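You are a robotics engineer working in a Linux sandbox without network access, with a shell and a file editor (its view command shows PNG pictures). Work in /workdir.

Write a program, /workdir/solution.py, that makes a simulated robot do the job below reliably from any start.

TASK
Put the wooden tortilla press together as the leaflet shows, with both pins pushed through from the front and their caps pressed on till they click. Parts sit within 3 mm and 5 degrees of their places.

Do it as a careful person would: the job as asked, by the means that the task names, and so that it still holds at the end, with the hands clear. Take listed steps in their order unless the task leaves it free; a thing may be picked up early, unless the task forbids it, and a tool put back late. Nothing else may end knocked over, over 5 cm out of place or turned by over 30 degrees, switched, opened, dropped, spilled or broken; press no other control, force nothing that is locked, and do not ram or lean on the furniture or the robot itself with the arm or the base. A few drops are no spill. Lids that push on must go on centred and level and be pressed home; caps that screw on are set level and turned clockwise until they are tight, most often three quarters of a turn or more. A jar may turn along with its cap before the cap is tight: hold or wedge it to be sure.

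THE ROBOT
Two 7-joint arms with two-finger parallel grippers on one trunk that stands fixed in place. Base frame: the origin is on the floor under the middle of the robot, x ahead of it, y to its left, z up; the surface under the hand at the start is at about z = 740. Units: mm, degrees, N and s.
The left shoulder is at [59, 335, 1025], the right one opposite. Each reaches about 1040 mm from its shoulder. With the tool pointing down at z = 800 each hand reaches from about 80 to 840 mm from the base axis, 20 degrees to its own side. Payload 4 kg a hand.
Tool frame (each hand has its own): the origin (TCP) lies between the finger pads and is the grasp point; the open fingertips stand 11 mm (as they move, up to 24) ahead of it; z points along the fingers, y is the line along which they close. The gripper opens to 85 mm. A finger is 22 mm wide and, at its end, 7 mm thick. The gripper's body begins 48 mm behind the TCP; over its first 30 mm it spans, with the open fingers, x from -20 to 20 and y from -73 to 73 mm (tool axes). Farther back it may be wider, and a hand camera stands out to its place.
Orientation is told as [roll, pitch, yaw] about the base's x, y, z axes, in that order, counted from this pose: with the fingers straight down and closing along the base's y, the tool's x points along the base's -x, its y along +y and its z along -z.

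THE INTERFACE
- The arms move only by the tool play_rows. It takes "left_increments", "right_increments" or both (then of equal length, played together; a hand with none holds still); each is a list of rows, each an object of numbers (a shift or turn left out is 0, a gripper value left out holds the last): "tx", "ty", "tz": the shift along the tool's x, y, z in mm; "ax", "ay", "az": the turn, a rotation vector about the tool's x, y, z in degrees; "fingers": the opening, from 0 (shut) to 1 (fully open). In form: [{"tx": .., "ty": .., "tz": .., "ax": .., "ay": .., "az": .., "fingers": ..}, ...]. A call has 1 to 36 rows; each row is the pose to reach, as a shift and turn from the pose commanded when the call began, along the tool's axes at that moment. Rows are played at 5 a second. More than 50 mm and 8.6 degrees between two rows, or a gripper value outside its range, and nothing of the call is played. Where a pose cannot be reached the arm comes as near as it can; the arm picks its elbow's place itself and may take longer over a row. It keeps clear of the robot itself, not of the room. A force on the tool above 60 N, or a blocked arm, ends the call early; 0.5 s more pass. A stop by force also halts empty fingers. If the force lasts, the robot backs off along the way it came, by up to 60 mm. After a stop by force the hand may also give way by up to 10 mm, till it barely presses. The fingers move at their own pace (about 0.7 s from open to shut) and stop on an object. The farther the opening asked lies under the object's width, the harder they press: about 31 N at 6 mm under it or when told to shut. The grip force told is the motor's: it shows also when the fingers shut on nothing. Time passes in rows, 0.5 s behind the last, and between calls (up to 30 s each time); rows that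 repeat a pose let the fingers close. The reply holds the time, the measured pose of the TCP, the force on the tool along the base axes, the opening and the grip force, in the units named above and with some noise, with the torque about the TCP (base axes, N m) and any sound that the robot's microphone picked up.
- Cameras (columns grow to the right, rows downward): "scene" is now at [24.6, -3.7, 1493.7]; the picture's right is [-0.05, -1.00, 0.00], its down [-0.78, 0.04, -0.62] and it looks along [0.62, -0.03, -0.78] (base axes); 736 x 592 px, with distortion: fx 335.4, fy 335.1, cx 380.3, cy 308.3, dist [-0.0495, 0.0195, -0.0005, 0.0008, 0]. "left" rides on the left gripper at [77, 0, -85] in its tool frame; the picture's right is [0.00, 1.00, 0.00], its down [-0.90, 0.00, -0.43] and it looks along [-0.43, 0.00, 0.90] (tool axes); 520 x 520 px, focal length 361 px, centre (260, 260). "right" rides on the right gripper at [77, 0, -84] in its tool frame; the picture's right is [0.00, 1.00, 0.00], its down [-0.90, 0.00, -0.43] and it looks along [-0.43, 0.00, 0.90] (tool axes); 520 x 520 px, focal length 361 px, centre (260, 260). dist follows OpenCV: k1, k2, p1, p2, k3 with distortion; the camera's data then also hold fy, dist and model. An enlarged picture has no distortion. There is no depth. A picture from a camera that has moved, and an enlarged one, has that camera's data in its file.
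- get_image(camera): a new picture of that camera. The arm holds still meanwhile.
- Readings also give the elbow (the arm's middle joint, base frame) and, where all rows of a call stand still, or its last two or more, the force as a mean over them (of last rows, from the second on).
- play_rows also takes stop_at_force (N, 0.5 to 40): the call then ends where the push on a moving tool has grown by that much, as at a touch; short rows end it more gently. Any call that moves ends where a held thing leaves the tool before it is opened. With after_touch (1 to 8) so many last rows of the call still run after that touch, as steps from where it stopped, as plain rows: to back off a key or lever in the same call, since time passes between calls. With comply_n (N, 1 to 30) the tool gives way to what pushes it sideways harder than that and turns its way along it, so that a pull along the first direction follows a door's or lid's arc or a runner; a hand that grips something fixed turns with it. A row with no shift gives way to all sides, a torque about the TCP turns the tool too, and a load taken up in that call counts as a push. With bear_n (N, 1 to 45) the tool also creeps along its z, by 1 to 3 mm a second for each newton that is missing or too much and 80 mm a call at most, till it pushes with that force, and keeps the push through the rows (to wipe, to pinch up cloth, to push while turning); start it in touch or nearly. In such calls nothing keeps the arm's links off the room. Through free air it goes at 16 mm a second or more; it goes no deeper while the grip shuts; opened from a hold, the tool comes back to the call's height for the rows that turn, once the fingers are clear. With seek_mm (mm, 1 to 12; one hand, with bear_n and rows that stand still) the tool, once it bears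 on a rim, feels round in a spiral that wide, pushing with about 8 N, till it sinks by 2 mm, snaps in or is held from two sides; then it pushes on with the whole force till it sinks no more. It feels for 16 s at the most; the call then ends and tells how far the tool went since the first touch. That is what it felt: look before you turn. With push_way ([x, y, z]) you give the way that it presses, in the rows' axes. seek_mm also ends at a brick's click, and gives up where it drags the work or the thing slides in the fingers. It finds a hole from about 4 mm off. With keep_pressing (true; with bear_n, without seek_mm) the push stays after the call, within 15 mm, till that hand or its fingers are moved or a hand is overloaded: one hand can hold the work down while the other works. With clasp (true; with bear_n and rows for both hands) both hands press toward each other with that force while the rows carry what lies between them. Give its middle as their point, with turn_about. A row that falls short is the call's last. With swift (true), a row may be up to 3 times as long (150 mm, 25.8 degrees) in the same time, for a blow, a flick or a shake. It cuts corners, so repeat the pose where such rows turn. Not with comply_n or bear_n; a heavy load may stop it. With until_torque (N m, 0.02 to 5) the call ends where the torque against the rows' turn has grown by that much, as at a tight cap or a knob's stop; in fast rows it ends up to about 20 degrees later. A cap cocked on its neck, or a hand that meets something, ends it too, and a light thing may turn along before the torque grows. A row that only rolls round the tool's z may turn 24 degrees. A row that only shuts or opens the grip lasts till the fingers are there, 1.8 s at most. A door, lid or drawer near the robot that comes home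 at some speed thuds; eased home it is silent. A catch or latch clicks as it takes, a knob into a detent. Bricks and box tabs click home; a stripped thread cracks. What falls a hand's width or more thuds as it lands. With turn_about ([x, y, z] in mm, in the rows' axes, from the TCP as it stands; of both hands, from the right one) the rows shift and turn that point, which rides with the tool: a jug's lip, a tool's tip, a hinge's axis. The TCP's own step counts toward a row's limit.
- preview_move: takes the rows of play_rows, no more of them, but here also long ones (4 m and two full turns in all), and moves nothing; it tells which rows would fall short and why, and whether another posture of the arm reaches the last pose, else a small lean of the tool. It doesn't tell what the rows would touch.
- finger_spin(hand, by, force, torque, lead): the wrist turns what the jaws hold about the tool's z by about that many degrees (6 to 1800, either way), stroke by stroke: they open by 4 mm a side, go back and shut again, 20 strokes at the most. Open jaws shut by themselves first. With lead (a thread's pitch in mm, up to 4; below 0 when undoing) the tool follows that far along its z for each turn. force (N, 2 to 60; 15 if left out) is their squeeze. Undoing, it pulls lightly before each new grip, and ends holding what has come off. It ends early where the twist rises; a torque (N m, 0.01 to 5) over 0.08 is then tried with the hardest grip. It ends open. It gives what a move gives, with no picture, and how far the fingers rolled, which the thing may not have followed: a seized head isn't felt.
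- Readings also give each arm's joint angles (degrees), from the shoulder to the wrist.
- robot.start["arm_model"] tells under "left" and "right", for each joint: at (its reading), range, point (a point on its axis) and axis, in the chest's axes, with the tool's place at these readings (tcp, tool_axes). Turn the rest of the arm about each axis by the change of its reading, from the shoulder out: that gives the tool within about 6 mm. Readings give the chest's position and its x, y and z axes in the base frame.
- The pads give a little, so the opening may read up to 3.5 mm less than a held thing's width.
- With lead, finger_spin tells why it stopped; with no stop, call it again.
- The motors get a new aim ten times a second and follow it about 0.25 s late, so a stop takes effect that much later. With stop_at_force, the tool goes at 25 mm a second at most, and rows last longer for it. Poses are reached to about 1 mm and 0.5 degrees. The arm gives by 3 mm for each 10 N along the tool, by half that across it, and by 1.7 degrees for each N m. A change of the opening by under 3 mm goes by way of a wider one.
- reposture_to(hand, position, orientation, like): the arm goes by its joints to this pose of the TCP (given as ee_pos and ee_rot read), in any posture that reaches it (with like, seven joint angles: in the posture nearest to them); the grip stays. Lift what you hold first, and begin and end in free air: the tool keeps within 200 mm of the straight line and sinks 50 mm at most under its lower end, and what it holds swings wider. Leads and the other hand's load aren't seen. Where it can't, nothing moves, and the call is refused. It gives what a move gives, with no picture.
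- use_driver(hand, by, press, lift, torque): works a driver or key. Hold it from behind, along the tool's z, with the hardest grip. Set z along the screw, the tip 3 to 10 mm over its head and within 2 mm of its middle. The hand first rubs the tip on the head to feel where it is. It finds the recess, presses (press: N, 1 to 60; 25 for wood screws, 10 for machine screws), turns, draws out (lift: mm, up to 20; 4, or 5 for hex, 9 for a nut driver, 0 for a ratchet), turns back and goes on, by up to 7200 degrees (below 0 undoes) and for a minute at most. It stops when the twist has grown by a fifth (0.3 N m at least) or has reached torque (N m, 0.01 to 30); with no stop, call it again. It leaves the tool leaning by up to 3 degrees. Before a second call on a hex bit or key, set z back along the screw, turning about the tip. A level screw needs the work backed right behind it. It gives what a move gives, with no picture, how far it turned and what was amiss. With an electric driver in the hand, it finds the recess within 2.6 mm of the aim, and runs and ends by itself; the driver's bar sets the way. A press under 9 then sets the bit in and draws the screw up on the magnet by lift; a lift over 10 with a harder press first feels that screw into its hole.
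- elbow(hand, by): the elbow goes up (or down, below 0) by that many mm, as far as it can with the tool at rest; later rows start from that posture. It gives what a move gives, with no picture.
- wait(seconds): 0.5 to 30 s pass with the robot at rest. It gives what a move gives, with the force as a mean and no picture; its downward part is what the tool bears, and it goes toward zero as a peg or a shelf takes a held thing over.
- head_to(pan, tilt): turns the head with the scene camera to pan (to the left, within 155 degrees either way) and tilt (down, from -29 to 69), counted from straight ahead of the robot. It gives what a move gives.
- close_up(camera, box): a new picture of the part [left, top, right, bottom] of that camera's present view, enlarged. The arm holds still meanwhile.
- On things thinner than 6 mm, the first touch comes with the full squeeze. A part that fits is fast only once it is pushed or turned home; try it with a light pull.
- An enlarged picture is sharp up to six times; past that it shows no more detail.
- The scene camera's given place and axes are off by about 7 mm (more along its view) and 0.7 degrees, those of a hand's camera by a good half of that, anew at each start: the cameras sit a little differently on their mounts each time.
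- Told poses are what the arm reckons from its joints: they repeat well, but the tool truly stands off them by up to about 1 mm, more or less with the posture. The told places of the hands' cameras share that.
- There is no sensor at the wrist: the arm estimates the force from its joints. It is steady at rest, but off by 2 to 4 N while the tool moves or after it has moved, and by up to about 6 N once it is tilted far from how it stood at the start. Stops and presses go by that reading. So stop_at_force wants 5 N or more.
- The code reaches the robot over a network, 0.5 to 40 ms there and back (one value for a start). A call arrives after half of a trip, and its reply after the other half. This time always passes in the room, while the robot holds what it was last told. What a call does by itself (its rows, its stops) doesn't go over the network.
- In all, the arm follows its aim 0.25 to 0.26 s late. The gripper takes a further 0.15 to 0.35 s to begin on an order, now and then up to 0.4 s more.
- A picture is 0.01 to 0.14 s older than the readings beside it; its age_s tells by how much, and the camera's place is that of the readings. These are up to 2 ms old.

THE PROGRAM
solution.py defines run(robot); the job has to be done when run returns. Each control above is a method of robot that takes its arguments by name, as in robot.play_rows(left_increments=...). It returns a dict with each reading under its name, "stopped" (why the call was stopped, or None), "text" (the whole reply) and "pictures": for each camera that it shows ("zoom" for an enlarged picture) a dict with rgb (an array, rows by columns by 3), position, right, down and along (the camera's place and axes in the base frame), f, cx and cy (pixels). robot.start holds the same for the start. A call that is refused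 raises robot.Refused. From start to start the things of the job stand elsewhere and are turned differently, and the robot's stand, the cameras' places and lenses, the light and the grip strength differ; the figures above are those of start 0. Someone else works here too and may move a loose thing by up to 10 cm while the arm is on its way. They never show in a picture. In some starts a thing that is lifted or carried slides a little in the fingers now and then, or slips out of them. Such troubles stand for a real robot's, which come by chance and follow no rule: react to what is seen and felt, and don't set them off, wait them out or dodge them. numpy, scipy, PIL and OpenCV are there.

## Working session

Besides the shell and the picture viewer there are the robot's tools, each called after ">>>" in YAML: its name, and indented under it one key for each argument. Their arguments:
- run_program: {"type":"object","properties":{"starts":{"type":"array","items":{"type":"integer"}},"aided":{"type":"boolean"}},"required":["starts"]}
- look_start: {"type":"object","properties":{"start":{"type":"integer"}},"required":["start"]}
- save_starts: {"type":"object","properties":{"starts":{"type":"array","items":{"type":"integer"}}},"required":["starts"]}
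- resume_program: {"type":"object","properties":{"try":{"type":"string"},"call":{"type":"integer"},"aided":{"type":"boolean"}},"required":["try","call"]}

Start 0 reads:
time: 0.0
left_ee_pos: [414.6, 198.9, 1072.9]
left_ee_rot: [0.0, -0.1, 0.0]
left_ft_force: [0.0, 0.0, 0.0]
left_wrist_torque: [0.0, 0.0, 0.0]
left_width: 85.1
left_finger_force: 0.1
left_joint angles: [-11.3, 12.8, -39.3, 90.1, 8.2, 80.0, 151.2]
left_elbow: [146.1, 354.0, 1435.8]
right_ee_pos: [436.4, -144.9, 1064.9]
right_ee_rot: [0.0, 0.0, 0.1]
right_ft_force: [0.0, 0.0, 0.0]
right_wrist_torque: [0.0, 0.0, 0.0]
right_width: 85.1
right_finger_force: 0.1
right_joint angles: [-0.2, 18.8, -36.8, 84.2, 11.3, 80.6, 143.2]
right_elbow: [191.9, -336.9, 1424.1]
chest position: [0.0, 0.1, 1024.6]
chest axes: [[1.0, -0.0002, 0.0], [0.0002, 1.0, 0.0], [0.0, 0.0, 1.0]]
head pan, tilt: [-2.6, 51.4]
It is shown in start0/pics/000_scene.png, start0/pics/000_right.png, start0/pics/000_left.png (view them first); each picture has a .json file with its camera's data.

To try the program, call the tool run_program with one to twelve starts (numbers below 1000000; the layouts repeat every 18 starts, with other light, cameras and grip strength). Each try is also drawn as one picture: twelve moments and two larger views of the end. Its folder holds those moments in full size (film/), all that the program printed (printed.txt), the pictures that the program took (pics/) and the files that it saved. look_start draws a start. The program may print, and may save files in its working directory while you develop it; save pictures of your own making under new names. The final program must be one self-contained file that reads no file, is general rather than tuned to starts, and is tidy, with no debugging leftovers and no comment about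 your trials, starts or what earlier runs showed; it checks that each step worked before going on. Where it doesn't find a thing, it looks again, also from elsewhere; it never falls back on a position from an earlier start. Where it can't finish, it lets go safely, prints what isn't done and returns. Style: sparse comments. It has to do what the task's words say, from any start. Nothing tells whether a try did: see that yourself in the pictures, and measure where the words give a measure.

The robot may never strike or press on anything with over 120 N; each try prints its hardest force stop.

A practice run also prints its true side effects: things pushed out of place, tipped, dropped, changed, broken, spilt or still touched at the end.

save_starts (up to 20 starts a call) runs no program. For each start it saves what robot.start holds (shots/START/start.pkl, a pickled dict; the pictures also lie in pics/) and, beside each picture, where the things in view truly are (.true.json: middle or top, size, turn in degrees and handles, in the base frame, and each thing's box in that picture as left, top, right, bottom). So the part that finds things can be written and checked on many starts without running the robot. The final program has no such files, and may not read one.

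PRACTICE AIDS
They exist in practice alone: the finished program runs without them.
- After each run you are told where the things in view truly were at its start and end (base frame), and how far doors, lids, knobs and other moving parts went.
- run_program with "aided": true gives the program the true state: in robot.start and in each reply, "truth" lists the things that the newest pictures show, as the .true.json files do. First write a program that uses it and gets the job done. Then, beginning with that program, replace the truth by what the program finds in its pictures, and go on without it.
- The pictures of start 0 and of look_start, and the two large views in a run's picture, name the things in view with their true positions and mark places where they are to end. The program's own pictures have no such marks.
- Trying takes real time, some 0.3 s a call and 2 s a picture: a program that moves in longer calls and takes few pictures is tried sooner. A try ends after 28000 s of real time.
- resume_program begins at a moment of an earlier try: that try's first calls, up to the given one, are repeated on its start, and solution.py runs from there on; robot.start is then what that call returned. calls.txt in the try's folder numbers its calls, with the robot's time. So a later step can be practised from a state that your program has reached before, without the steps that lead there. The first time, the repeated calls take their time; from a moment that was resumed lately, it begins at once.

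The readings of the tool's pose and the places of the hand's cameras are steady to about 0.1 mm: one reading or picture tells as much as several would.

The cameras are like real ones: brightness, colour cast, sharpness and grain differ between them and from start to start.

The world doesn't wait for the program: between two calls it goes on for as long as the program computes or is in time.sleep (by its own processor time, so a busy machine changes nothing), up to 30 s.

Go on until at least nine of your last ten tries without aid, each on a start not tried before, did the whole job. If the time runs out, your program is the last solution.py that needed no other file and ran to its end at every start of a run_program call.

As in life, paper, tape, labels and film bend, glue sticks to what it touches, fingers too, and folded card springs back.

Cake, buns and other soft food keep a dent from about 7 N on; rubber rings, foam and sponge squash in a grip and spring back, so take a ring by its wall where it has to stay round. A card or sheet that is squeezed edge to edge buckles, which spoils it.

```bash
cd /workdir; ls -laR . | head -50; cat start0/pics/*.json; nproc; free -g; python3 -V
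```

```text
.:
total 16
drwxr-xr-x  4 agent agent 4096 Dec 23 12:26 .
drwxr-xr-x 22 root  root  4096 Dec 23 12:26 ..
drwxr-xr-x  2 agent agent 4096 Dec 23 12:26 pics
drwxr-xr-x  3 agent agent 4096 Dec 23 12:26 start0

./pics:
total 8
drwxr-xr-x 2 agent agent 4096 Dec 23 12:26 .
drwxr-xr-x 4 agent agent 4096 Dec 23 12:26 ..

./start0:
total 12
drwxr-xr-x 3 agent agent 4096 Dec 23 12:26 .
drwxr-xr-x 4 agent agent 4096 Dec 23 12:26 ..
drwxr-xr-x 2 agent agent 4096 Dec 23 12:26 pics

./start0/pics:
total 1368
drwxr-xr-x 2 agent agent   4096 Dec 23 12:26 .
drwxr-xr-x 3 agent agent   4096 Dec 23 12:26 ..
-rw-r--r-- 1 agent agent    194 Jan  1  1970 000_left.json
-rw-r--r-- 1 agent agent 412347 Jan  1  1970 000_left.png
-rw-r--r-- 1 agent agent    192 Jan  1  1970 000_right.json
-rw-r--r-- 1 agent agent 339490 Jan  1  1970 000_right.png
-rw-r--r-- 1 agent agent    272 Jan  1  1970 000_scene.json
-rw-r--r-- 1 agent agent 624165 Jan  1  1970 000_scene.png
{"position": [337.6, 198.9, 1156.0], "right": [0.0019, 1.0, -0.001], "down": [0.9026, -0.0012, 0.4305], "along": [0.4305, -0.0017, -0.9026], "f": 361.1, "cx": 260.0, "cy": 260.0, "age_s": 0.051}{"position": [359.2, -145.1, 1149.7], "right": [-0.0003, 1.0, -0.0002], "down": [0.9031, 0.0003, 0.4294], "along": [0.4294, 0.0, -0.9031], "f": 361.1, "cx": 260.0, "cy": 260.0, "age_s": 0.043}{"position": [24.6, -3.7, 1493.7], "right": [-0.046, -0.9989, 0.0], "down": [-0.7809, 0.0359, -0.6236], "along": [0.6229, -0.0287, -0.7818], "f": 335.4, "cx": 380.3, "cy": 308.3, "fy": 335.1, "dist": [-0.0495, 0.0195, -0.0005, 0.0008, 0], "model": "radial", "age_s": 0.03}2
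               total        used        free      shared  buff/cache   available
Mem:               3           0           3           0           0           3
Swap:              0           0           0
Python 3.13.15
```

View /workdir/start0/pics/000_scene.png

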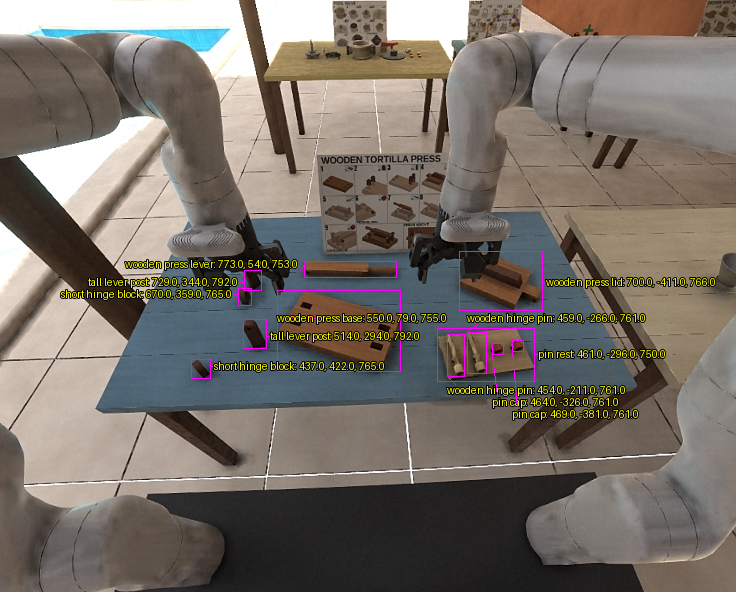

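View /workdir/start0/pics/000_left.png

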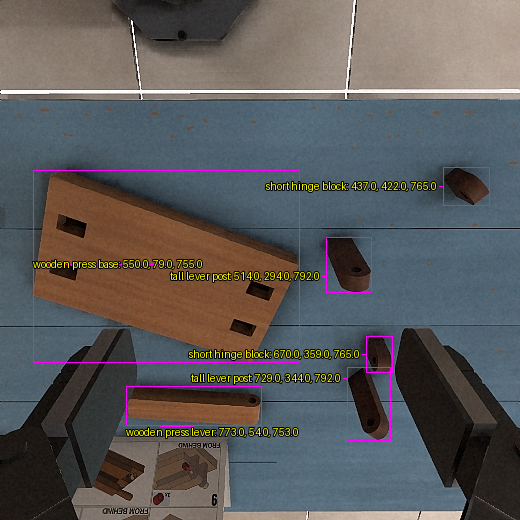

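View /workdir/start0/pics/000_right.png

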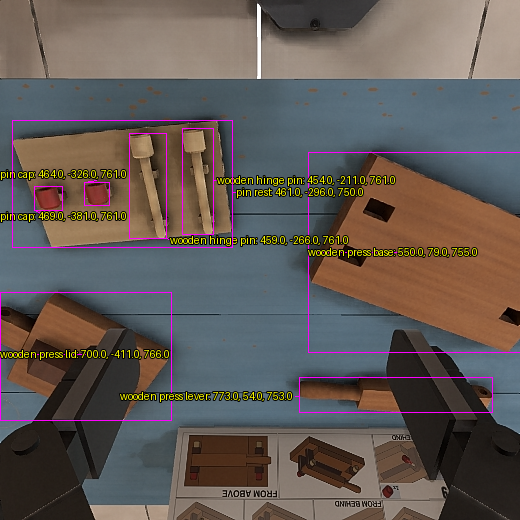

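>>> save_starts:
  starts: [0,1,2,3,4,5,6,7,8,9,10,11,12,13,14,15,16,17]

```text
shots/0: start.pkl, pics/000_scene.true.json, pics/000_right.true.json, pics/000_left.true.json
shots/1: start.pkl, pics/000_scene.true.json, pics/000_right.true.json, pics/000_left.true.json
shots/2: start.pkl, pics/000_scene.true.json, pics/000_right.true.json, pics/000_left.true.json
shots/3: start.pkl, pics/000_scene.true.json, pics/000_right.true.json, pics/000_left.true.json
shots/4: start.pkl, pics/000_scene.true.json, pics/000_right.true.json, pics/000_left.true.json
shots/5: start.pkl, pics/000_scene.true.json, pics/000_right.true.json, pics/000_left.true.json
shots/6: start.pkl, pics/000_scene.true.json, pics/000_right.true.json, pics/000_left.true.json
shots/7: start.pkl, pics/000_scene.true.json, pics/000_right.true.json, pics/000_left.true.json
shots/8: start.pkl, pics/000_scene.true.json, pics/000_right.true.json, pics/000_left.true.json
shots/9: start.pkl, pics/000_scene.true.json, pics/000_right.true.json, pics/000_left.true.json
shots/10: start.pkl, pics/000_scene.true.json, pics/000_right.true.json, pics/000_left.true.json
shots/11: start.pkl, pics/000_scene.true.json, pics/000_right.true.json, pics/000_left.true.json
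shots/12: start.pkl, pics/000_scene.true.json, pics/000_right.true.json, pics/000_left.true.json
shots/13: start.pkl, pics/000_scene.true.json, pics/000_right.true.json, pics/000_left.true.json
shots/14: start.pkl, pics/000_scene.true.json, pics/000_right.true.json, pics/000_left.true.json
shots/15: start.pkl, pics/000_scene.true.json, pics/000_right.true.json, pics/000_left.true.json
shots/16: start.pkl, pics/000_scene.true.json, pics/000_right.true.json, pics/000_left.true.json
shots/17: start.pkl, pics/000_scene.true.json, pics/000_right.true.json, pics/000_left.true.json
```

```bash
cd /workdir; cat > solution.py <<'EOF'
import numpy as np, pickle
from PIL import Image
def run(robot):
    print(robot.start.keys())
    print(robot.start['text'])
    r = robot.close_up(camera="scene", box=[310,145,460,265])
    print(r['text'])
    print(r.keys())
    r = robot.close_up(camera="scene", box=[315,160,385,225])
    r = robot.close_up(camera="scene", box=[380,160,450,225])
    r = robot.close_up(camera="scene", box=[315,205,385,260])
    r = robot.close_up(camera="scene", box=[380,205,450,260])
    r = robot.close_up(camera="scene", box=[270,270,410,380])
    r = robot.close_up(camera="scene", box=[430,320,545,390])
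    r = robot.close_up(camera="scene", box=[450,240,555,320])
    r = robot.close_up(camera="scene", box=[180,260,300,385])
    print(robot.start['arm_model'])
    print(robot.start.get('truth'))
EOF
```

```text
(no output)
```

>>> run_program:
  starts: [0]
  aided: true

```text
start 0: the program ran to its end; ended at 1 s after 9 calls; force stops 0; side effects: none; picture: runs/002_start0/film.png
truly, at the start (base frame, mm): wooden press base middle [550.0, 79.0, 755.0], turned 68.0 degrees; short hinge block middle [437.0, 422.0, 765.0], turned 44.0 degrees; tall lever post middle [514.0, 294.0, 792.0], turned 92.0 degrees; short hinge block middle [670.0, 359.0, 765.0], turned -4.0 degrees; tall lever post middle [729.0, 344.0, 792.0], turned 138.0 degrees; wooden press lid middle [700.0, -411.0, 766.0], turned 55.0 degrees; wooden press lever middle [773.0, 54.0, 753.0], turned 85.0 degrees; wooden hinge pin middle [454.0, -211.0, 761.0], turned -85.0 degrees; wooden hinge pin middle [459.0, -266.0, 761.0], turned -85.0 degrees; pin cap middle [464.0, -326.0, 761.0], turned -85.0 degrees; pin cap middle [469.0, -381.0, 761.0], turned -85.0 degrees; pin rest middle [461.0, -296.0, 750.0], turned -85.0 degrees
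truly, at the end (base frame, mm): wooden press base middle [550.0, 79.0, 755.0], turned 68.0 degrees; short hinge block middle [437.0, 422.0, 765.0], turned 44.0 degrees; tall lever post middle [514.0, 294.0, 792.0], turned 92.0 degrees; short hinge block middle [670.0, 359.0, 765.0], turned -4.0 degrees; tall lever post middle [729.0, 344.0, 792.0], turned 138.0 degrees; wooden press lid middle [700.0, -411.0, 766.0], turned 55.0 degrees; wooden press lever middle [773.0, 54.0, 753.0], turned 85.0 degrees; wooden hinge pin middle [454.0, -211.0, 761.0], turned -85.0 degrees; wooden hinge pin middle [459.0, -266.0, 761.0], turned -85.0 degrees; pin cap middle [464.0, -326.0, 761.0], turned -85.0 degrees; pin cap middle [469.0, -381.0, 761.0], turned -85.0 degrees; pin rest middle [461.0, -296.0, 750.0], turned -85.0 degrees
001, -0.0003, -1.0]]}, 'right': {'at': [-0.15, 18.85, -36.76, 84.22, 11.29, 80.64, 143.16], 'range': [[-175.0, 175.0], [-126.0, 126.0], [-175.0, 175.0], [2.0, 145.0], [-175.0, 175.0], [-117.0, 117.0], [-175.0, 175.0]], 'point': [[60.0, -330.0, -128.4], [60.0, -335.4, 0.0], [127.9, -341.9, 199.1], [192.3, -337.0, 399.4], [353.0, -208.2, 366.8], [436.4, -145.2, 349.7], [436.4, -145.0, 182.2]], 'axis': [[0.0, 0.0, 1.0], [0.0026, 1.0, 0.0], [-0.3231, 0.0009, -0.9464], [-0.5643, 0.8026, 0.1934], [-0.7884, -0.5934, 0.1623], [-0.6013, 0.799, 0.0003], [-0.0001, -0.0004, 1.0]], 'slides': [False, False, False, False, False, False, False], 'tcp': [436.4, -144.9, 40.2], 'tool_axes': [[-1.0, -0.0021, -0.0001], [-0.0021, 1.0, 0.0004], [0.0001, 0.0004, -1.0]]}}
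[{'name': 'wooden press base', 'centre': [550.0, 79.0, 755.0], 'size': [290.0, 160.0, 30.0], 'yaw': 68.0, 'tilt': 0, 'foot_top_z': [740.0, 770.0]}, {'name': 'short hinge block', 'centre': [437.0, 422.0, 765.0], 'size': [30.0, 18.0, 49.0], 'yaw': 44.0, 'tilt': 0, 'foot_top_z': [740.0, 789.0]}, {'name': 'tall lever post', 'centre': [514.0, 294.0, 792.0], 'size': [30.0, 18.0, 103.0], 'yaw': 92.0, 'tilt': 0, 'foot_top_z': [740.0, 843.0]}, {'name': 'short hinge block', 'centre': [670.0, 359.0, 765.0], 'size': [30.0, 18.0, 49.0], 'yaw': -4.0, 'tilt': 0, 'foot_top_z': [740.0, 789.0]}, {'name': 'tall lever post', 'centre': [729.0, 344.0, 792.0], 'size': [30.0, 18.0, 103.0], 'yaw': 138.0, 'tilt': 0, 'foot_top_z': [740.0, 843.0]}, {'name': 'wooden press lid', 'centre': [700.0, -411.0, 766.0], 'size': [224.0, 160.0, 53.0], 'yaw': 55.0, 'tilt': 0, 'foot_top_z': [740.0, 793.0]}, {'name': 'wooden press lever', 'centre': [773.0, 54.0, 753.0], 'size': [285.0, 40.0, 26.0], 'yaw': 85.0, 'tilt': 0, 'foot_top_z': [740.0, 766.0]}, {'name': 'wooden hinge pin', 'centre': [454.0, -211.0, 761.0], 'size': [22.0, 22.0, 114.0], 'yaw': -85.0, 'tilt': 90, 'foot_top_z': [750.0, 772.0]}, {'name': 'wooden hinge pin', 'centre': [459.0, -266.0, 761.0], 'size': [22.0, 22.0, 114.0], 'yaw': -85.0, 'tilt': 90, 'foot_top_z': [750.0, 772.0]}, {'name': 'pin cap', 'centre': [464.0, -326.0, 761.0], 'size': [22.0, 22.0, 21.0], 'yaw': -85.0, 'tilt': 90, 'foot_top_z': [749.0, 772.0]}, {'name': 'pin cap', 'centre': [469.0, -381.0, 761.0], 'size': [22.0, 22.0, 21.0], 'yaw': -85.0, 'tilt': 90, 'foot_top_z': [749.0, 772.0]}, {'name': 'pin rest', 'centre': [461.0, -296.0, 750.0], 'size': [220.0, 125.0, 21.0], 'yaw': -85.0, 'tilt': 0, 'foot_top_z': [740.0, 761.0]}]
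```

```bash
cd /workdir; ls -R runs | head -60; cat runs/002_start0/printed.txt | head -60; cat shots/0/pics/000_scene.true.json
```

```text
runs:
002_start0

runs/002_start0:
calls.txt
film
film.png
pics
printed.txt
solution.py

runs/002_start0/film:
00_0s.png
01_0s.png
02_0s.png
03_0s.png
04_0s.png
05_0s.png
06_1s.png
07_1s.png
08_1s.png
09_1s.png
10_1s.png
11_1s.png

runs/002_start0/pics:
000_left.json
000_left.png
000_right.json
000_right.png
000_scene.json
000_scene.png
001_zoom.json
001_zoom.png
002_zoom.json
002_zoom.png
003_zoom.json
003_zoom.png
004_zoom.json
004_zoom.png
005_zoom.json
005_zoom.png
006_zoom.json
006_zoom.png
007_zoom.json
007_zoom.png
008_zoom.json
008_zoom.png
009_zoom.json
009_zoom.png
dict_keys(['stopped', 'text', 'time', 'left_ee_pos', 'left_ee_rot', 'left_ft_force', 'left_wrist_torque', 'left_width', 'left_finger_force', 'left_joint angles', 'left_elbow', 'right_ee_pos', 'right_ee_rot', 'right_ft_force', 'right_wrist_torque', 'right_width', 'right_finger_force', 'right_joint angles', 'right_elbow', 'chest position', 'chest axes', 'head pan, tilt', 'truth', 'pictures', 'arm_model'])
time: 0.0
left_ee_pos: [414.6, 198.9, 1072.9]
left_ee_rot: [0.0, -0.1, 0.0]
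left_ft_force: [0.0, 0.0, 0.0]
left_wrist_torque: [0.0, 0.0, 0.0]
left_width: 85.1
left_finger_force: 0.1
left_joint angles: [-11.3, 12.8, -39.3, 90.1, 8.2, 80.0, 151.2]
left_elbow: [146.1, 354.0, 1435.8]
right_ee_pos: [436.4, -144.9, 1064.9]
right_ee_rot: [0.0, 0.0, 0.1]
right_ft_force: [0.0, 0.0, 0.0]
right_wrist_torque: [0.0, 0.0, 0.0]
right_width: 85.1
right_finger_force: 0.1
right_joint angles: [-0.2, 18.8, -36.8, 84.2, 11.3, 80.6, 143.2]
right_elbow: [191.9, -336.9, 1424.1]
chest position: [0.0, 0.1, 1024.6]
chest axes: [[1.0, -0.0002, 0.0], [0.0002, 1.0, 0.0], [0.0, 0.0, 1.0]]
head pan, tilt: [-2.6, 51.4]
4.82 times; it has an f, cx and cy of its own
dict_keys(['stopped', 'text', '4.82 times; it has an f, cx and cy of its own', 'truth', 'pictures'])
{'left': {'at': [-11.28, 12.79, -39.35, 90.14, 8.2, 79.95, 151.21], 'range': [[-175.0, 175.0], [-126.0, 126.0], [-175.0, 175.0], [2.0, 145.0], [-175.0, 175.0], [-117.0, 117.0], [-175.0, 175.0]], 'point': [[60.0, 330.0, -128.4], [58.9, 335.3, 0.0], [103.4, 350.6, 205.2], [146.1, 354.1, 411.2], [323.1, 249.7, 376.0], [414.5, 199.3, 357.6], [414.5, 199.1, 190.1]], 'axis': [[0.0, 0.0, -1.0], [-0.1957, 0.9807, 0.0], [0.217, 0.0433, 0.9752], [0.455, 0.8793, -0.1403], [0.8631, -0.4743, -0.1735], [0.4816, 0.8764, 0.0002], [0.001, -0.0003, -1.0]], 'slides': [False, False, False, False, False, False, False], 'tcp': [414.7, 199.0, 48.1], 'tool_axes': [[-1.0, 0.0001, -0.001], [0.0001, 1.0, -0.0003], [0.001, -0.0003, -1.0]]}, 'right': {'at': [-0.15, 18.85, -36.76, 84.22, 11.29, 80.64, 143.16], 'range': [[-175.0, 175.0], [-126.0, 126.0], [-175.0, 175.0], [2.0, 145.0], [-175.0, 175.0], [-117.0, 117.0], [-175.0, 175.0]], 'point': [[60.0, -330.0, -128.4], [60.0, -335.4, 0.0], [127.9, -341.9, 199.1], [192.3, -337.0, 399.4], [353.0, -208.2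, 366.8], [436.4, -145.2, 349.7], [436.4, -145.0, 182.2]], 'axis': [[0.0, 0.0, 1.0], [0.0026, 1.0, 0.0], [-0.3231, 0.0009, -0.9464], [-0.5643, 0.8026, 0.1934], [-0.7884, -0.5934, 0.1623], [-0.6013, 0.799, 0.0003], [-0.0001, -0.0004, 1.0]], 'slides': [False, False, False, False, False, False, False], 'tcp': [436.4, -144.9, 40.2], 'tool_axes': [[-1.0, -0.0021, -0.0001], [-0.0021, 1.0, 0.0004], [0.0001, 0.0004, -1.0]]}}
[{'name': 'wooden press base', 'centre': [550.0, 79.0, 755.0], 'size': [290.0, 160.0, 30.0], 'yaw': 68.0, 'tilt': 0, 'foot_top_z': [740.0, 770.0]}, {'name': 'short hinge block', 'centre': [437.0, 422.0, 765.0], 'size': [30.0, 18.0, 49.0], 'yaw': 44.0, 'tilt': 0, 'foot_top_z': [740.0, 789.0]}, {'name': 'tall lever post', 'centre': [514.0, 294.0, 792.0], 'size': [30.0, 18.0, 103.0], 'yaw': 92.0, 'tilt': 0, 'foot_top_z': [740.0, 843.0]}, {'name': 'short hinge block', 'centre': [670.0, 359.0, 765.0], 'size': [30.0, 18.0, 49.0], 'yaw': -4.0, 'tilt': 0, 'foot_top_z': [740.0, 789.0]}, {'name': 'tall lever post', 'centre': [729.0, 344.0, 792.0], 'size': [30.0, 18.0, 103.0], 'yaw': 138.0, 'tilt': 0, 'foot_top_z': [740.0, 843.0]}, {'name': 'wooden press lid', 'centre': [700.0, -411.0, 766.0], 'size': [224.0, 160.0, 53.0], 'yaw': 55.0, 'tilt': 0, 'foot_top_z': [740.0, 793.0]}, {'name': 'wooden press lever', 'centre': [773.0, 54.0, 753.0], 'size': [285.0, 40.0, 26.0], 'yaw': 85.0, 'tilt': 0, 'foot_top_z': [740.0, 766.0]}, {'name': 'wooden hinge pin', 'centre': [454.0, -211.0, 761.0], 'size': [22.0, 22.0, 114.0], 'yaw': -85.0, 'tilt': 90, 'foot_top_z': [750.0, 772.0]}, {'name': 'wooden hinge pin', 'centre': [459.0, -266.0, 761.0], 'size': [22.0, 22.0, 114.0], 'yaw': -85.0, 'tilt': 90, 'foot_top_z': [750.0, 772.0]}, {'name': 'pin cap', 'centre': [464.0, -326.0, 761.0], 'size':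 [22.0, 22.0, 21.0], 'yaw': -85.0, 'tilt': 90, 'foot_top_z': [749.0, 772.0]}, {'name': 'pin cap', 'centre': [469.0, -381.0, 761.0], 'size': [22.0, 22.0, 21.0], 'yaw': -85.0, 'tilt': 90, 'foot_top_z': [749.0, 772.0]}, {'name': 'pin rest', 'centre': [461.0, -296.0, 750.0], 'size': [220.0, 125.0, 21.0], 'yaw': -85.0, 'tilt': 0, 'foot_top_z': [740.0, 761.0]}]
{"time_s": 0.0, "things": [{"name": "wooden press base", "centre": [550.0, 79.0, 755.0], "size": [290.0, 160.0, 30.0], "yaw": 68.0, "tilt": 0, "foot_top_z": [740.0, 770.0], "box": [277, 290, 400, 371]}, {"name": "short hinge block", "centre": [437.0, 422.0, 765.0], "size": [30.0, 18.0, 49.0], "yaw": 44.0, "tilt": 0, "foot_top_z": [740.0, 789.0], "box": [191, 359, 210, 378]}, {"name": "tall lever post", "centre": [514.0, 294.0, 792.0], "size": [30.0, 18.0, 103.0], "yaw": 92.0, "tilt": 0, "foot_top_z": [740.0, 843.0], "box": [243, 319, 266, 348]}, {"name": "short hinge block", "centre": [670.0, 359.0, 765.0], "size": [30.0, 18.0, 49.0], "yaw": -4.0, "tilt": 0, "foot_top_z": [740.0, 789.0], "box": [238, 288, 251, 305]}, {"name": "tall lever post", "centre": [729.0, 344.0, 792.0], "size": [30.0, 18.0, 103.0], "yaw": 138.0, "tilt": 0, "foot_top_z": [740.0, 843.0], "box": [244, 270, 261, 290]}, {"name": "wooden press lid", "centre": [700.0, -411.0, 766.0], "size": [224.0, 160.0, 53.0], "yaw": 55.0, "tilt": 0, "foot_top_z": [740.0, 793.0], "box": [459, 251, 542, 310]}, {"name": "wooden press lever", "centre": [773.0, 54.0, 753.0], "size": [285.0, 40.0, 26.0], "yaw": 85.0, "tilt": 0, "foot_top_z": [740.0, 766.0], "box": [304, 261, 396, 277]}, {"name": "wooden hinge pin", "centre": [454.0, -211.0, 761.0], "size": [22.0, 22.0, 114.0], "yaw": -85.0, "tilt": 90, "foot_top_z": [750.0, 772.0], "box": [447, 334, 464, 376]}, {"name": "wooden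 hinge pin", "centre": [459.0, -266.0, 761.0], "size": [22.0, 22.0, 114.0], "yaw": -85.0, "tilt": 90, "foot_top_z": [750.0, 772.0], "box": [467, 332, 486, 373]}, {"name": "pin cap", "centre": [464.0, -326.0, 761.0], "size": [22.0, 22.0, 21.0], "yaw": -85.0, "tilt": 90, "foot_top_z": [749.0, 772.0], "box": [492, 343, 503, 354]}, {"name": "pin cap", "centre": [469.0, -381.0, 761.0], "size": [22.0, 22.0, 21.0], "yaw": -85.0, "tilt": 90, "foot_top_z": [749.0, 772.0], "box": [512, 340, 523, 351]}, {"name": "pin rest", "centre": [461.0, -296.0, 750.0], "size": [220.0, 125.0, 21.0], "yaw": -85.0, "tilt": 0, "foot_top_z": [740.0, 761.0], "box": [437, 328, 534, 381]}]}
```

View /workdir/runs/002_start0/pics/001_zoom.png

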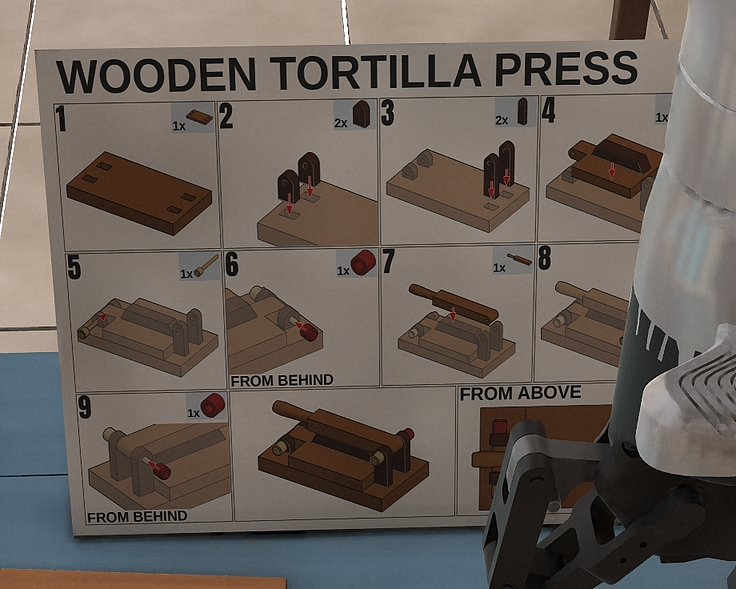

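View /workdir/runs/002_start0/film.png

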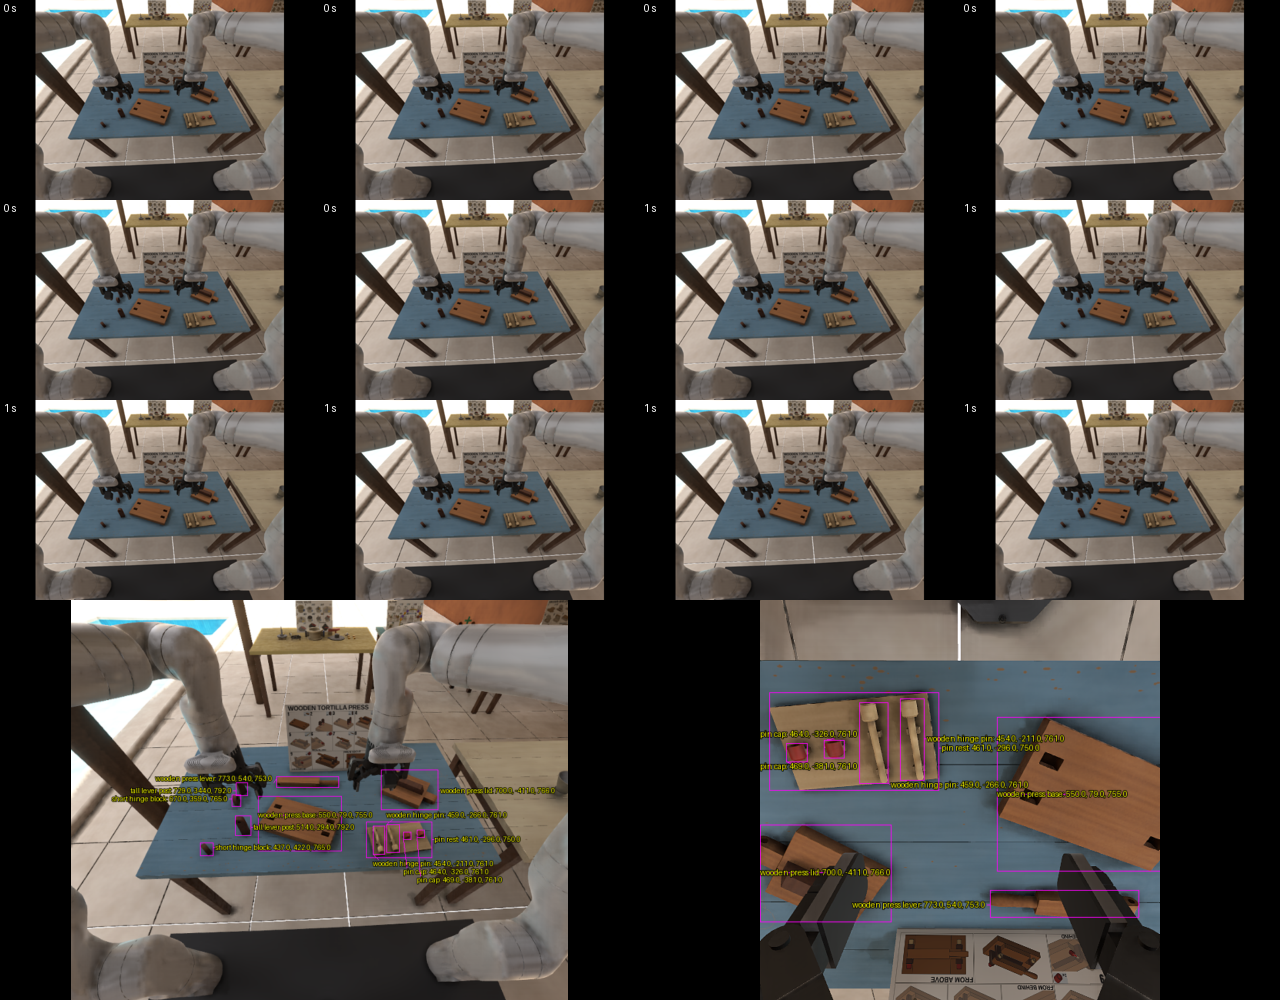

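```bash
cd /workdir; python3 - <<'EOF'
import json
for s in range(18):
    print('--- start',s)
    d={}
    t=json.load(open(f'shots/{s}/pics/000_scene.true.json'))['things']
    for x in t:
        print('  ',x['name'][:22].ljust(22),x['centre'],x['size'],x['yaw'],x['tilt'],x['foot_top_z']) if s<3 else None
    if s>=3:
        print('; '.join(f"{x['name'].split()[-1]} {int(x['centre'][0])},{int(x['centre'][1])},{int(x['yaw'])}" for x in t), t[0]['foot_top_z'], t[0]['size'])
EOF
```

```text
--- start 0
   wooden press base      [550.0, 79.0, 755.0] [290.0, 160.0, 30.0] 68.0 0 [740.0, 770.0]
   short hinge block      [437.0, 422.0, 765.0] [30.0, 18.0, 49.0] 44.0 0 [740.0, 789.0]
   tall lever post        [514.0, 294.0, 792.0] [30.0, 18.0, 103.0] 92.0 0 [740.0, 843.0]
   short hinge block      [670.0, 359.0, 765.0] [30.0, 18.0, 49.0] -4.0 0 [740.0, 789.0]
   tall lever post        [729.0, 344.0, 792.0] [30.0, 18.0, 103.0] 138.0 0 [740.0, 843.0]
   wooden press lid       [700.0, -411.0, 766.0] [224.0, 160.0, 53.0] 55.0 0 [740.0, 793.0]
   wooden press lever     [773.0, 54.0, 753.0] [285.0, 40.0, 26.0] 85.0 0 [740.0, 766.0]
   wooden hinge pin       [454.0, -211.0, 761.0] [22.0, 22.0, 114.0] -85.0 90 [750.0, 772.0]
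   wooden hinge pin       [459.0, -266.0, 761.0] [22.0, 22.0, 114.0] -85.0 90 [750.0, 772.0]
   pin cap                [464.0, -326.0, 761.0] [22.0, 22.0, 21.0] -85.0 90 [749.0, 772.0]
   pin cap                [469.0, -381.0, 761.0] [22.0, 22.0, 21.0] -85.0 90 [749.0, 772.0]
   pin rest               [461.0, -296.0, 750.0] [220.0, 125.0, 21.0] -85.0 0 [740.0, 761.0]
--- start 1
   wooden press base      [607.0, -6.0, 755.0] [290.0, 160.0, 30.0] 67.0 0 [740.0, 770.0]
   short hinge block      [660.0, 255.0, 765.0] [30.0, 18.0, 49.0] 77.0 0 [740.0, 789.0]
   tall lever post        [467.0, 206.0, 792.0] [30.0, 18.0, 103.0] -89.0 0 [740.0, 843.0]
   short hinge block      [413.0, 9.0, 765.0] [30.0, 18.0, 49.0] 116.0 0 [740.0, 789.0]
   tall lever post        [557.0, 286.0, 792.0] [30.0, 18.0, 103.0] -88.0 0 [740.0, 843.0]
   wooden press lid       [734.0, -413.0, 766.0] [224.0, 160.0, 53.0] 121.0 0 [740.0, 793.0]
   wooden press lever     [442.0, 392.0, 753.0] [285.0, 40.0, 26.0] -86.0 0 [740.0, 766.0]
   wooden hinge pin       [501.0, -262.0, 761.0] [22.0, 22.0, 114.0] -102.0 90 [750.0, 772.0]
   wooden hinge pin       [489.0, -315.0, 761.0] [22.0, 22.0, 114.0] -102.0 90 [750.0, 772.0]
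   pin cap                [476.0, -374.0, 761.0] [22.0, 22.0, 21.0] -102.0 90 [749.0, 772.0]
   pin cap                [465.0, -428.0, 761.0] [22.0, 22.0, 21.0] -102.0 90 [749.0, 772.0]
   pin rest               [483.0, -345.0, 750.0] [220.0, 125.0, 21.0] -102.0 0 [740.0, 761.0]
--- start 2
   wooden press base      [471.0, 90.0, 755.0] [290.0, 160.0, 30.0] 85.0 0 [740.0, 770.0]
   short hinge block      [365.0, 589.0, 765.0] [30.0, 18.0, 49.0] 165.0 0 [740.0, 789.0]
   tall lever post        [655.0, 199.0, 792.0] [30.0, 18.0, 103.0] 3.0 0 [740.0, 843.0]
   short hinge block      [440.0, 374.0, 765.0] [30.0, 18.0, 49.0] -116.0 0 [740.0, 789.0]
   tall lever post        [676.0, 453.0, 792.0] [30.0, 18.0, 103.0] 177.0 0 [740.0, 843.0]
   wooden press lid       [698.0, -214.0, 766.0] [224.0, 160.0, 53.0] -2.0 0 [740.0, 793.0]
   wooden press lever     [605.0, 411.0, 753.0] [285.0, 40.0, 26.0] 86.0 0 [740.0, 766.0]
   wooden hinge pin       [475.0, -161.0, 761.0] [22.0, 22.0, 114.0] -84.0 90 [750.0, 772.0]
   wooden hinge pin       [481.0, -216.0, 761.0] [22.0, 22.0, 114.0] -84.0 90 [750.0, 772.0]
   pin cap                [487.0, -276.0, 761.0] [22.0, 22.0, 21.0] -84.0 90 [749.0, 772.0]
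   pin cap                [493.0, -331.0, 761.0] [22.0, 22.0, 21.0] -84.0 90 [749.0, 772.0]
   pin rest               [484.0, -246.0, 750.0] [220.0, 125.0, 21.0] -84.0 0 [740.0, 761.0]
   leaflet                [855.0, 214.0, 873.0] [420.0, 193.0, 265.0] -79.0 0 [740.0, 1005.0]
--- start 3
base 450,-22,-81; block 396,311,158; post 682,255,-176; block 646,369,-97; post 371,380,-177; lid 622,-393,-173; lever 419,228,174; pin 352,-268,-76; pin 365,-321,-76; cap 379,-380,-76; cap 392,-433,-76; rest 372,-350,-76; leaflet 756,-65,-89 [740.0, 770.0] [290.0, 160.0, 30.0]
--- start 4
base 641,-45,-159; block 386,381,-75; post 570,247,100; block 486,395,-50; post 524,299,-166; lid 711,-406,-114; lever 709,453,-180; pin 471,-248,-89; pin 472,-303,-89; cap 473,-363,-89; cap 474,-418,-89; rest 473,-333,-89 [740.0, 770.0] [290.0, 160.0, 30.0]
--- start 5
base 614,-87,4; block 436,-83,98; post 598,419,-171; block 532,388,146; post 796,255,62; lid 742,-442,-16; lever 582,114,-27; pin 503,-316,-83; pin 510,-371,-83; cap 517,-431,-83; cap 524,-486,-83; rest 514,-401,-83 [740.0, 770.0] [290.0, 160.0, 30.0]
--- start 6
base 628,54,29; block 477,253,-107; post 627,462,-66; block 503,341,-118; post 763,416,-64; lid 738,-281,-63; lever 739,282,-171; pin 491,-197,-89; pin 493,-252,-89; cap 494,-312,-89; cap 495,-367,-89; rest 493,-282,-89 [740.0, 770.0] [290.0, 160.0, 30.0]
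--- start 7
base 498,-84,-90; block 581,406,77; post 494,119,-69; block 434,206,-173; post 357,82,78; lid 621,-384,97; lever 278,121,89; pin 398,-323,-108; pin 381,-375,-108; cap 362,-432,-108; cap 345,-485,-108; leaflet 741,31,-90; rest 372,-403,-108 [740.0, 770.0] [290.0, 160.0, 30.0]
--- start 8
base 720,-21,89; block 834,339,170; post 438,346,30; block 590,101,141; post 699,457,-75; lid 733,-350,-38; lever 565,260,4; pin 494,-270,-93; pin 491,-325,-93; cap 489,-385,-93; cap 486,-440,-93; rest 490,-355,-93 [740.0, 770.0] [290.0, 160.0, 30.0]
--- start 9
base 741,-104,-102; block 614,195,137; post 673,263,-162; post 530,258,-148; lid 765,-417,-20; lever 658,115,-5; pin 555,-275,-90; pin 555,-330,-90; cap 555,-391,-90; cap 555,-446,-90; rest 555,-360,-90 [740.0, 770.0] [290.0, 160.0, 30.0]
--- start 10
base 426,69,-180; block 588,324,-27; post 525,217,52; block 525,271,178; post 470,413,-73; lid 561,-218,83; lever 361,347,-76; pin 360,-170,-93; pin 358,-225,-93; cap 355,-285,-93; cap 352,-340,-93; rest 356,-255,-93 [740.0, 770.0] [290.0, 160.0, 30.0]
--- start 11
base 649,-64,106; block 544,266,17; post 753,264,146; block 761,380,59; post 607,254,-4; lid 806,-417,98; lever 640,174,166; pin 548,-284,-75; pin 562,-337,-75; cap 578,-396,-75; cap 592,-449,-75; rest 570,-366,-75 [740.0, 770.0] [290.0, 160.0, 30.0]
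--- start 12
base 642,-120,12; block 477,340,153; post 590,128,-141; block 438,168,151; post 690,93,147; lid 751,-430,141; lever 628,330,-100; pin 523,-291,-94; pin 519,-345,-94; cap 515,-406,-94; cap 511,-461,-94; rest 517,-375,-94 [740.0, 770.0] [290.0, 160.0, 30.0]
--- start 13
base 684,70,-76; block 411,-74,-32; post 421,232,96; block 667,263,-148; post 503,280,-79; lid 699,-364,-10; lever 503,100,97; pin 487,-225,-95; pin 482,-279,-95; cap 476,-340,-95; cap 471,-394,-95; rest 479,-309,-95 [740.0, 770.0] [290.0, 160.0, 30.0]
--- start 14
base 585,-6,4; block 417,270,-80; post 722,302,-118; block 567,553,103; post 578,488,106; lid 795,-324,152; lever 544,313,114; pin 475,-167,-104; pin 462,-221,-104; cap 448,-279,-104; cap 435,-333,-104; rest 455,-250,-104; leaflet 884,90,-89 [740.0, 770.0] [290.0, 160.0, 30.0]
--- start 15
base 484,11,-31; block 332,357,-44; post 294,411,-133; block 284,178,86; post 535,320,80; lid 616,-357,-75; lever 462,243,176; pin 332,-196,-89; pin 333,-251,-89; cap 333,-312,-89; cap 334,-367,-89; rest 333,-281,-89 [740.0, 770.0] [290.0, 160.0, 30.0]
--- start 16
base 469,14,97; block 455,404,158; post 574,390,44; block 534,336,30; post 280,120,-75; lid 578,-291,-29; lever 441,253,7; pin 361,-207,-95; pin 356,-261,-95; cap 351,-322,-95; cap 346,-376,-95; rest 353,-291,-95; leaflet 780,101,-101 [740.0, 770.0] [290.0, 160.0, 30.0]
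--- start 17
base 597,-118,12; block 414,256,-100; post 504,435,82; block 754,243,162; post 490,321,173; lid 608,-382,74; lever 470,104,-159; pin 384,-307,-85; pin 389,-362,-85; cap 394,-422,-85; cap 398,-477,-85; rest 391,-392,-85 [740.0, 770.0] [290.0, 160.0, 30.0]
```

```bash
cd /workdir; python3 - <<'EOF'
import pickle, numpy as np
from PIL import Image
for k in range(2):
    ims=[]
    for s in range(9*k,9*k+9):
        d=pickle.load(open(f'shots/{s}/start.pkl','rb'))
        im=d['pictures']['scene']['rgb']
        ims.append(np.array(Image.fromarray(im[130:470,100:660]).resize((644,391),Image.LANCZOS)))
        print(s,d['left_ee_pos'],d['left_ee_rot'],d['right_ee_pos'],d['right_ee_rot'],d['head pan, tilt'],d['chest position'],d['pictures']['scene']['position'],d['pictures']['scene']['f'],d['pictures']['left']['f'])
    Image.fromarray(np.vstack([np.hstack(ims[i*3:i*3+3]) for i in range(3)])).save(f'/tmp/m{k}.png')
EOF
```

```text
0 [414.6, 198.9, 1072.9] [0.0, -0.1, 0.0] [436.4, -144.9, 1064.9] [0.0, 0.0, 0.1] [-2.6, 51.4] [0.0, 0.1, 1024.6] [  24.6   -3.7 1493.7] 335.4 361.1
1 [488.1, 239.2, 1066.6] [0.0, -0.1, 0.0] [442.2, -126.9, 1067.0] [0.0, 0.0, -0.1] [2.3, 52.3] [0.1, -0.2, 1024.8] [  23.8    3.2 1492.4] 368.3 361.1
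2 [516.2, 388.7, 1035.8] [0.0, -0.1, 0.0] [452.6, -80.7, 1078.7] [0.0, 0.0, 0.0] [13.4, 53.8] [0.0, -0.1, 1024.7] [  20.1   18.1 1490.4] 356.3 361.1
3 [511.4, 182.8, 991.6] [0.0, 0.0, 0.0] [414.7, -199.0, 1085.7] [-0.1, -0.1, 0.0] [-1.1, 60.4] [0.2, -0.3, 1024.8] [ 1.4200e+01 -1.4000e+00  1.4817e+03] 391.2 361.1
4 [491.3, 232.9, 1040.1] [0.0, -0.1, 0.0] [508.4, -192.7, 987.6] [0.1, -0.1, 0.0] [-3.0, 53.4] [0.2, -0.0, 1024.9] [  22.5   -4.1 1491. ] 356.7 361.1
5 [522.4, 150.4, 991.6] [0.0, -0.1, 0.0] [479.1, -257.0, 1074.5] [0.1, 0.0, 0.0] [-3.2, 45.5] [0.2, 0.0, 1024.8] [  30.4   -4.8 1502.2] 393.7 361.1
6 [460.3, 288.7, 1087.2] [-0.1, -0.1, 0.0] [525.6, -136.3, 986.2] [-0.1, 0.0, 0.0] [4.1, 52.9] [0.0, -0.1, 1024.9] [  23.     5.7 1491.7] 330.6 361.1
7 [538.9, 69.6, 1063.0] [0.0, 0.0, 0.0] [423.8, -340.9, 1076.8] [0.0, -0.1, -0.1] [-8.8, 58.3] [-0.1, -0.1, 1024.7] [  16.   -11.2 1484.5] 306.2 361.1
8 [470.6, 271.4, 1052.9] [0.0, 0.0, 0.0] [445.1, -117.7, 1078.5] [0.1, 0.0, -0.1] [-1.4, 51.3] [0.1, 0.1, 1024.7] [  24.9   -2.  1493.8] 336.5 361.1
9 [438.8, 138.0, 1048.5] [0.0, 0.0, 0.0] [458.1, -292.0, 1078.2] [0.1, -0.1, 0.0] [-2.3, 55.1] [-0.0, 0.1, 1024.8] [  20.7   -3.  1488.6] 379.6 361.1
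10 [516.5, 356.0, 993.4] [-0.1, -0.1, 0.0] [438.2, -139.5, 1061.4] [0.0, 0.0, 0.0] [3.9, 57.2] [0.1, 0.0, 1024.9] [  18.1    5.  1485.9] 348.6 361.1
11 [514.7, 175.8, 1012.9] [0.0, -0.1, 0.1] [417.8, -191.6, 1083.7] [0.1, -0.2, 0.1] [0.1, 52.9] [-0.0, -0.0, 1024.7] [2.3100e+01 1.0000e-01 1.4915e+03] 302.4 361.1
12 [439.7, 135.1, 1041.8] [0.0, 0.0, 0.0] [521.7, -249.6, 997.8] [0.0, 0.1, 0.0] [-0.6, 50.6] [0.1, -0.1, 1024.9] [ 2.5600e+01 -9.0000e-01  1.4948e+03] 352.2 361.1
13 [491.7, 230.7, 998.7] [-0.1, 0.0, 0.0] [512.8, -181.2, 1031.3] [0.0, -0.1, -0.1] [-8.8, 53.2] [0.1, 0.1, 1024.8] [  21.9  -12.  1491.1] 299.3 361.1
14 [516.9, 355.9, 988.5] [0.0, 0.0, -0.1] [528.9, -122.8, 1000.8] [0.2, 0.1, 0.0] [9.3, 50.6] [0.1, -0.1, 1024.8] [  24.5   13.2 1494.7] 352.2 361.1
15 [464.3, 282.5, 1035.5] [0.0, 0.0, 0.0] [452.8, -78.5, 1084.6] [0.1, 0.0, 0.0] [-1.2, 57.7] [0.1, -0.1, 1024.8] [  17.6   -1.5 1485.2] 301.9 361.1
16 [494.3, 224.9, 1009.3] [-0.1, 0.0, 0.0] [502.5, -207.3, 1046.6] [0.0, -0.1, 0.0] [3.8, 59.3] [0.1, -0.1, 1024.7] [  15.5    4.8 1483.1] 302.3 361.1
17 [428.2, 168.3, 1065.1] [0.0, 0.0, 0.0] [466.4, -279.2, 1072.0] [0.0, 0.0, -0.1] [-0.1, 59.6] [-0.1, 0.1, 1024.8] [ 1.5200e+01 -1.0000e-01  1.4828e+03] 392.2 361.1
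```

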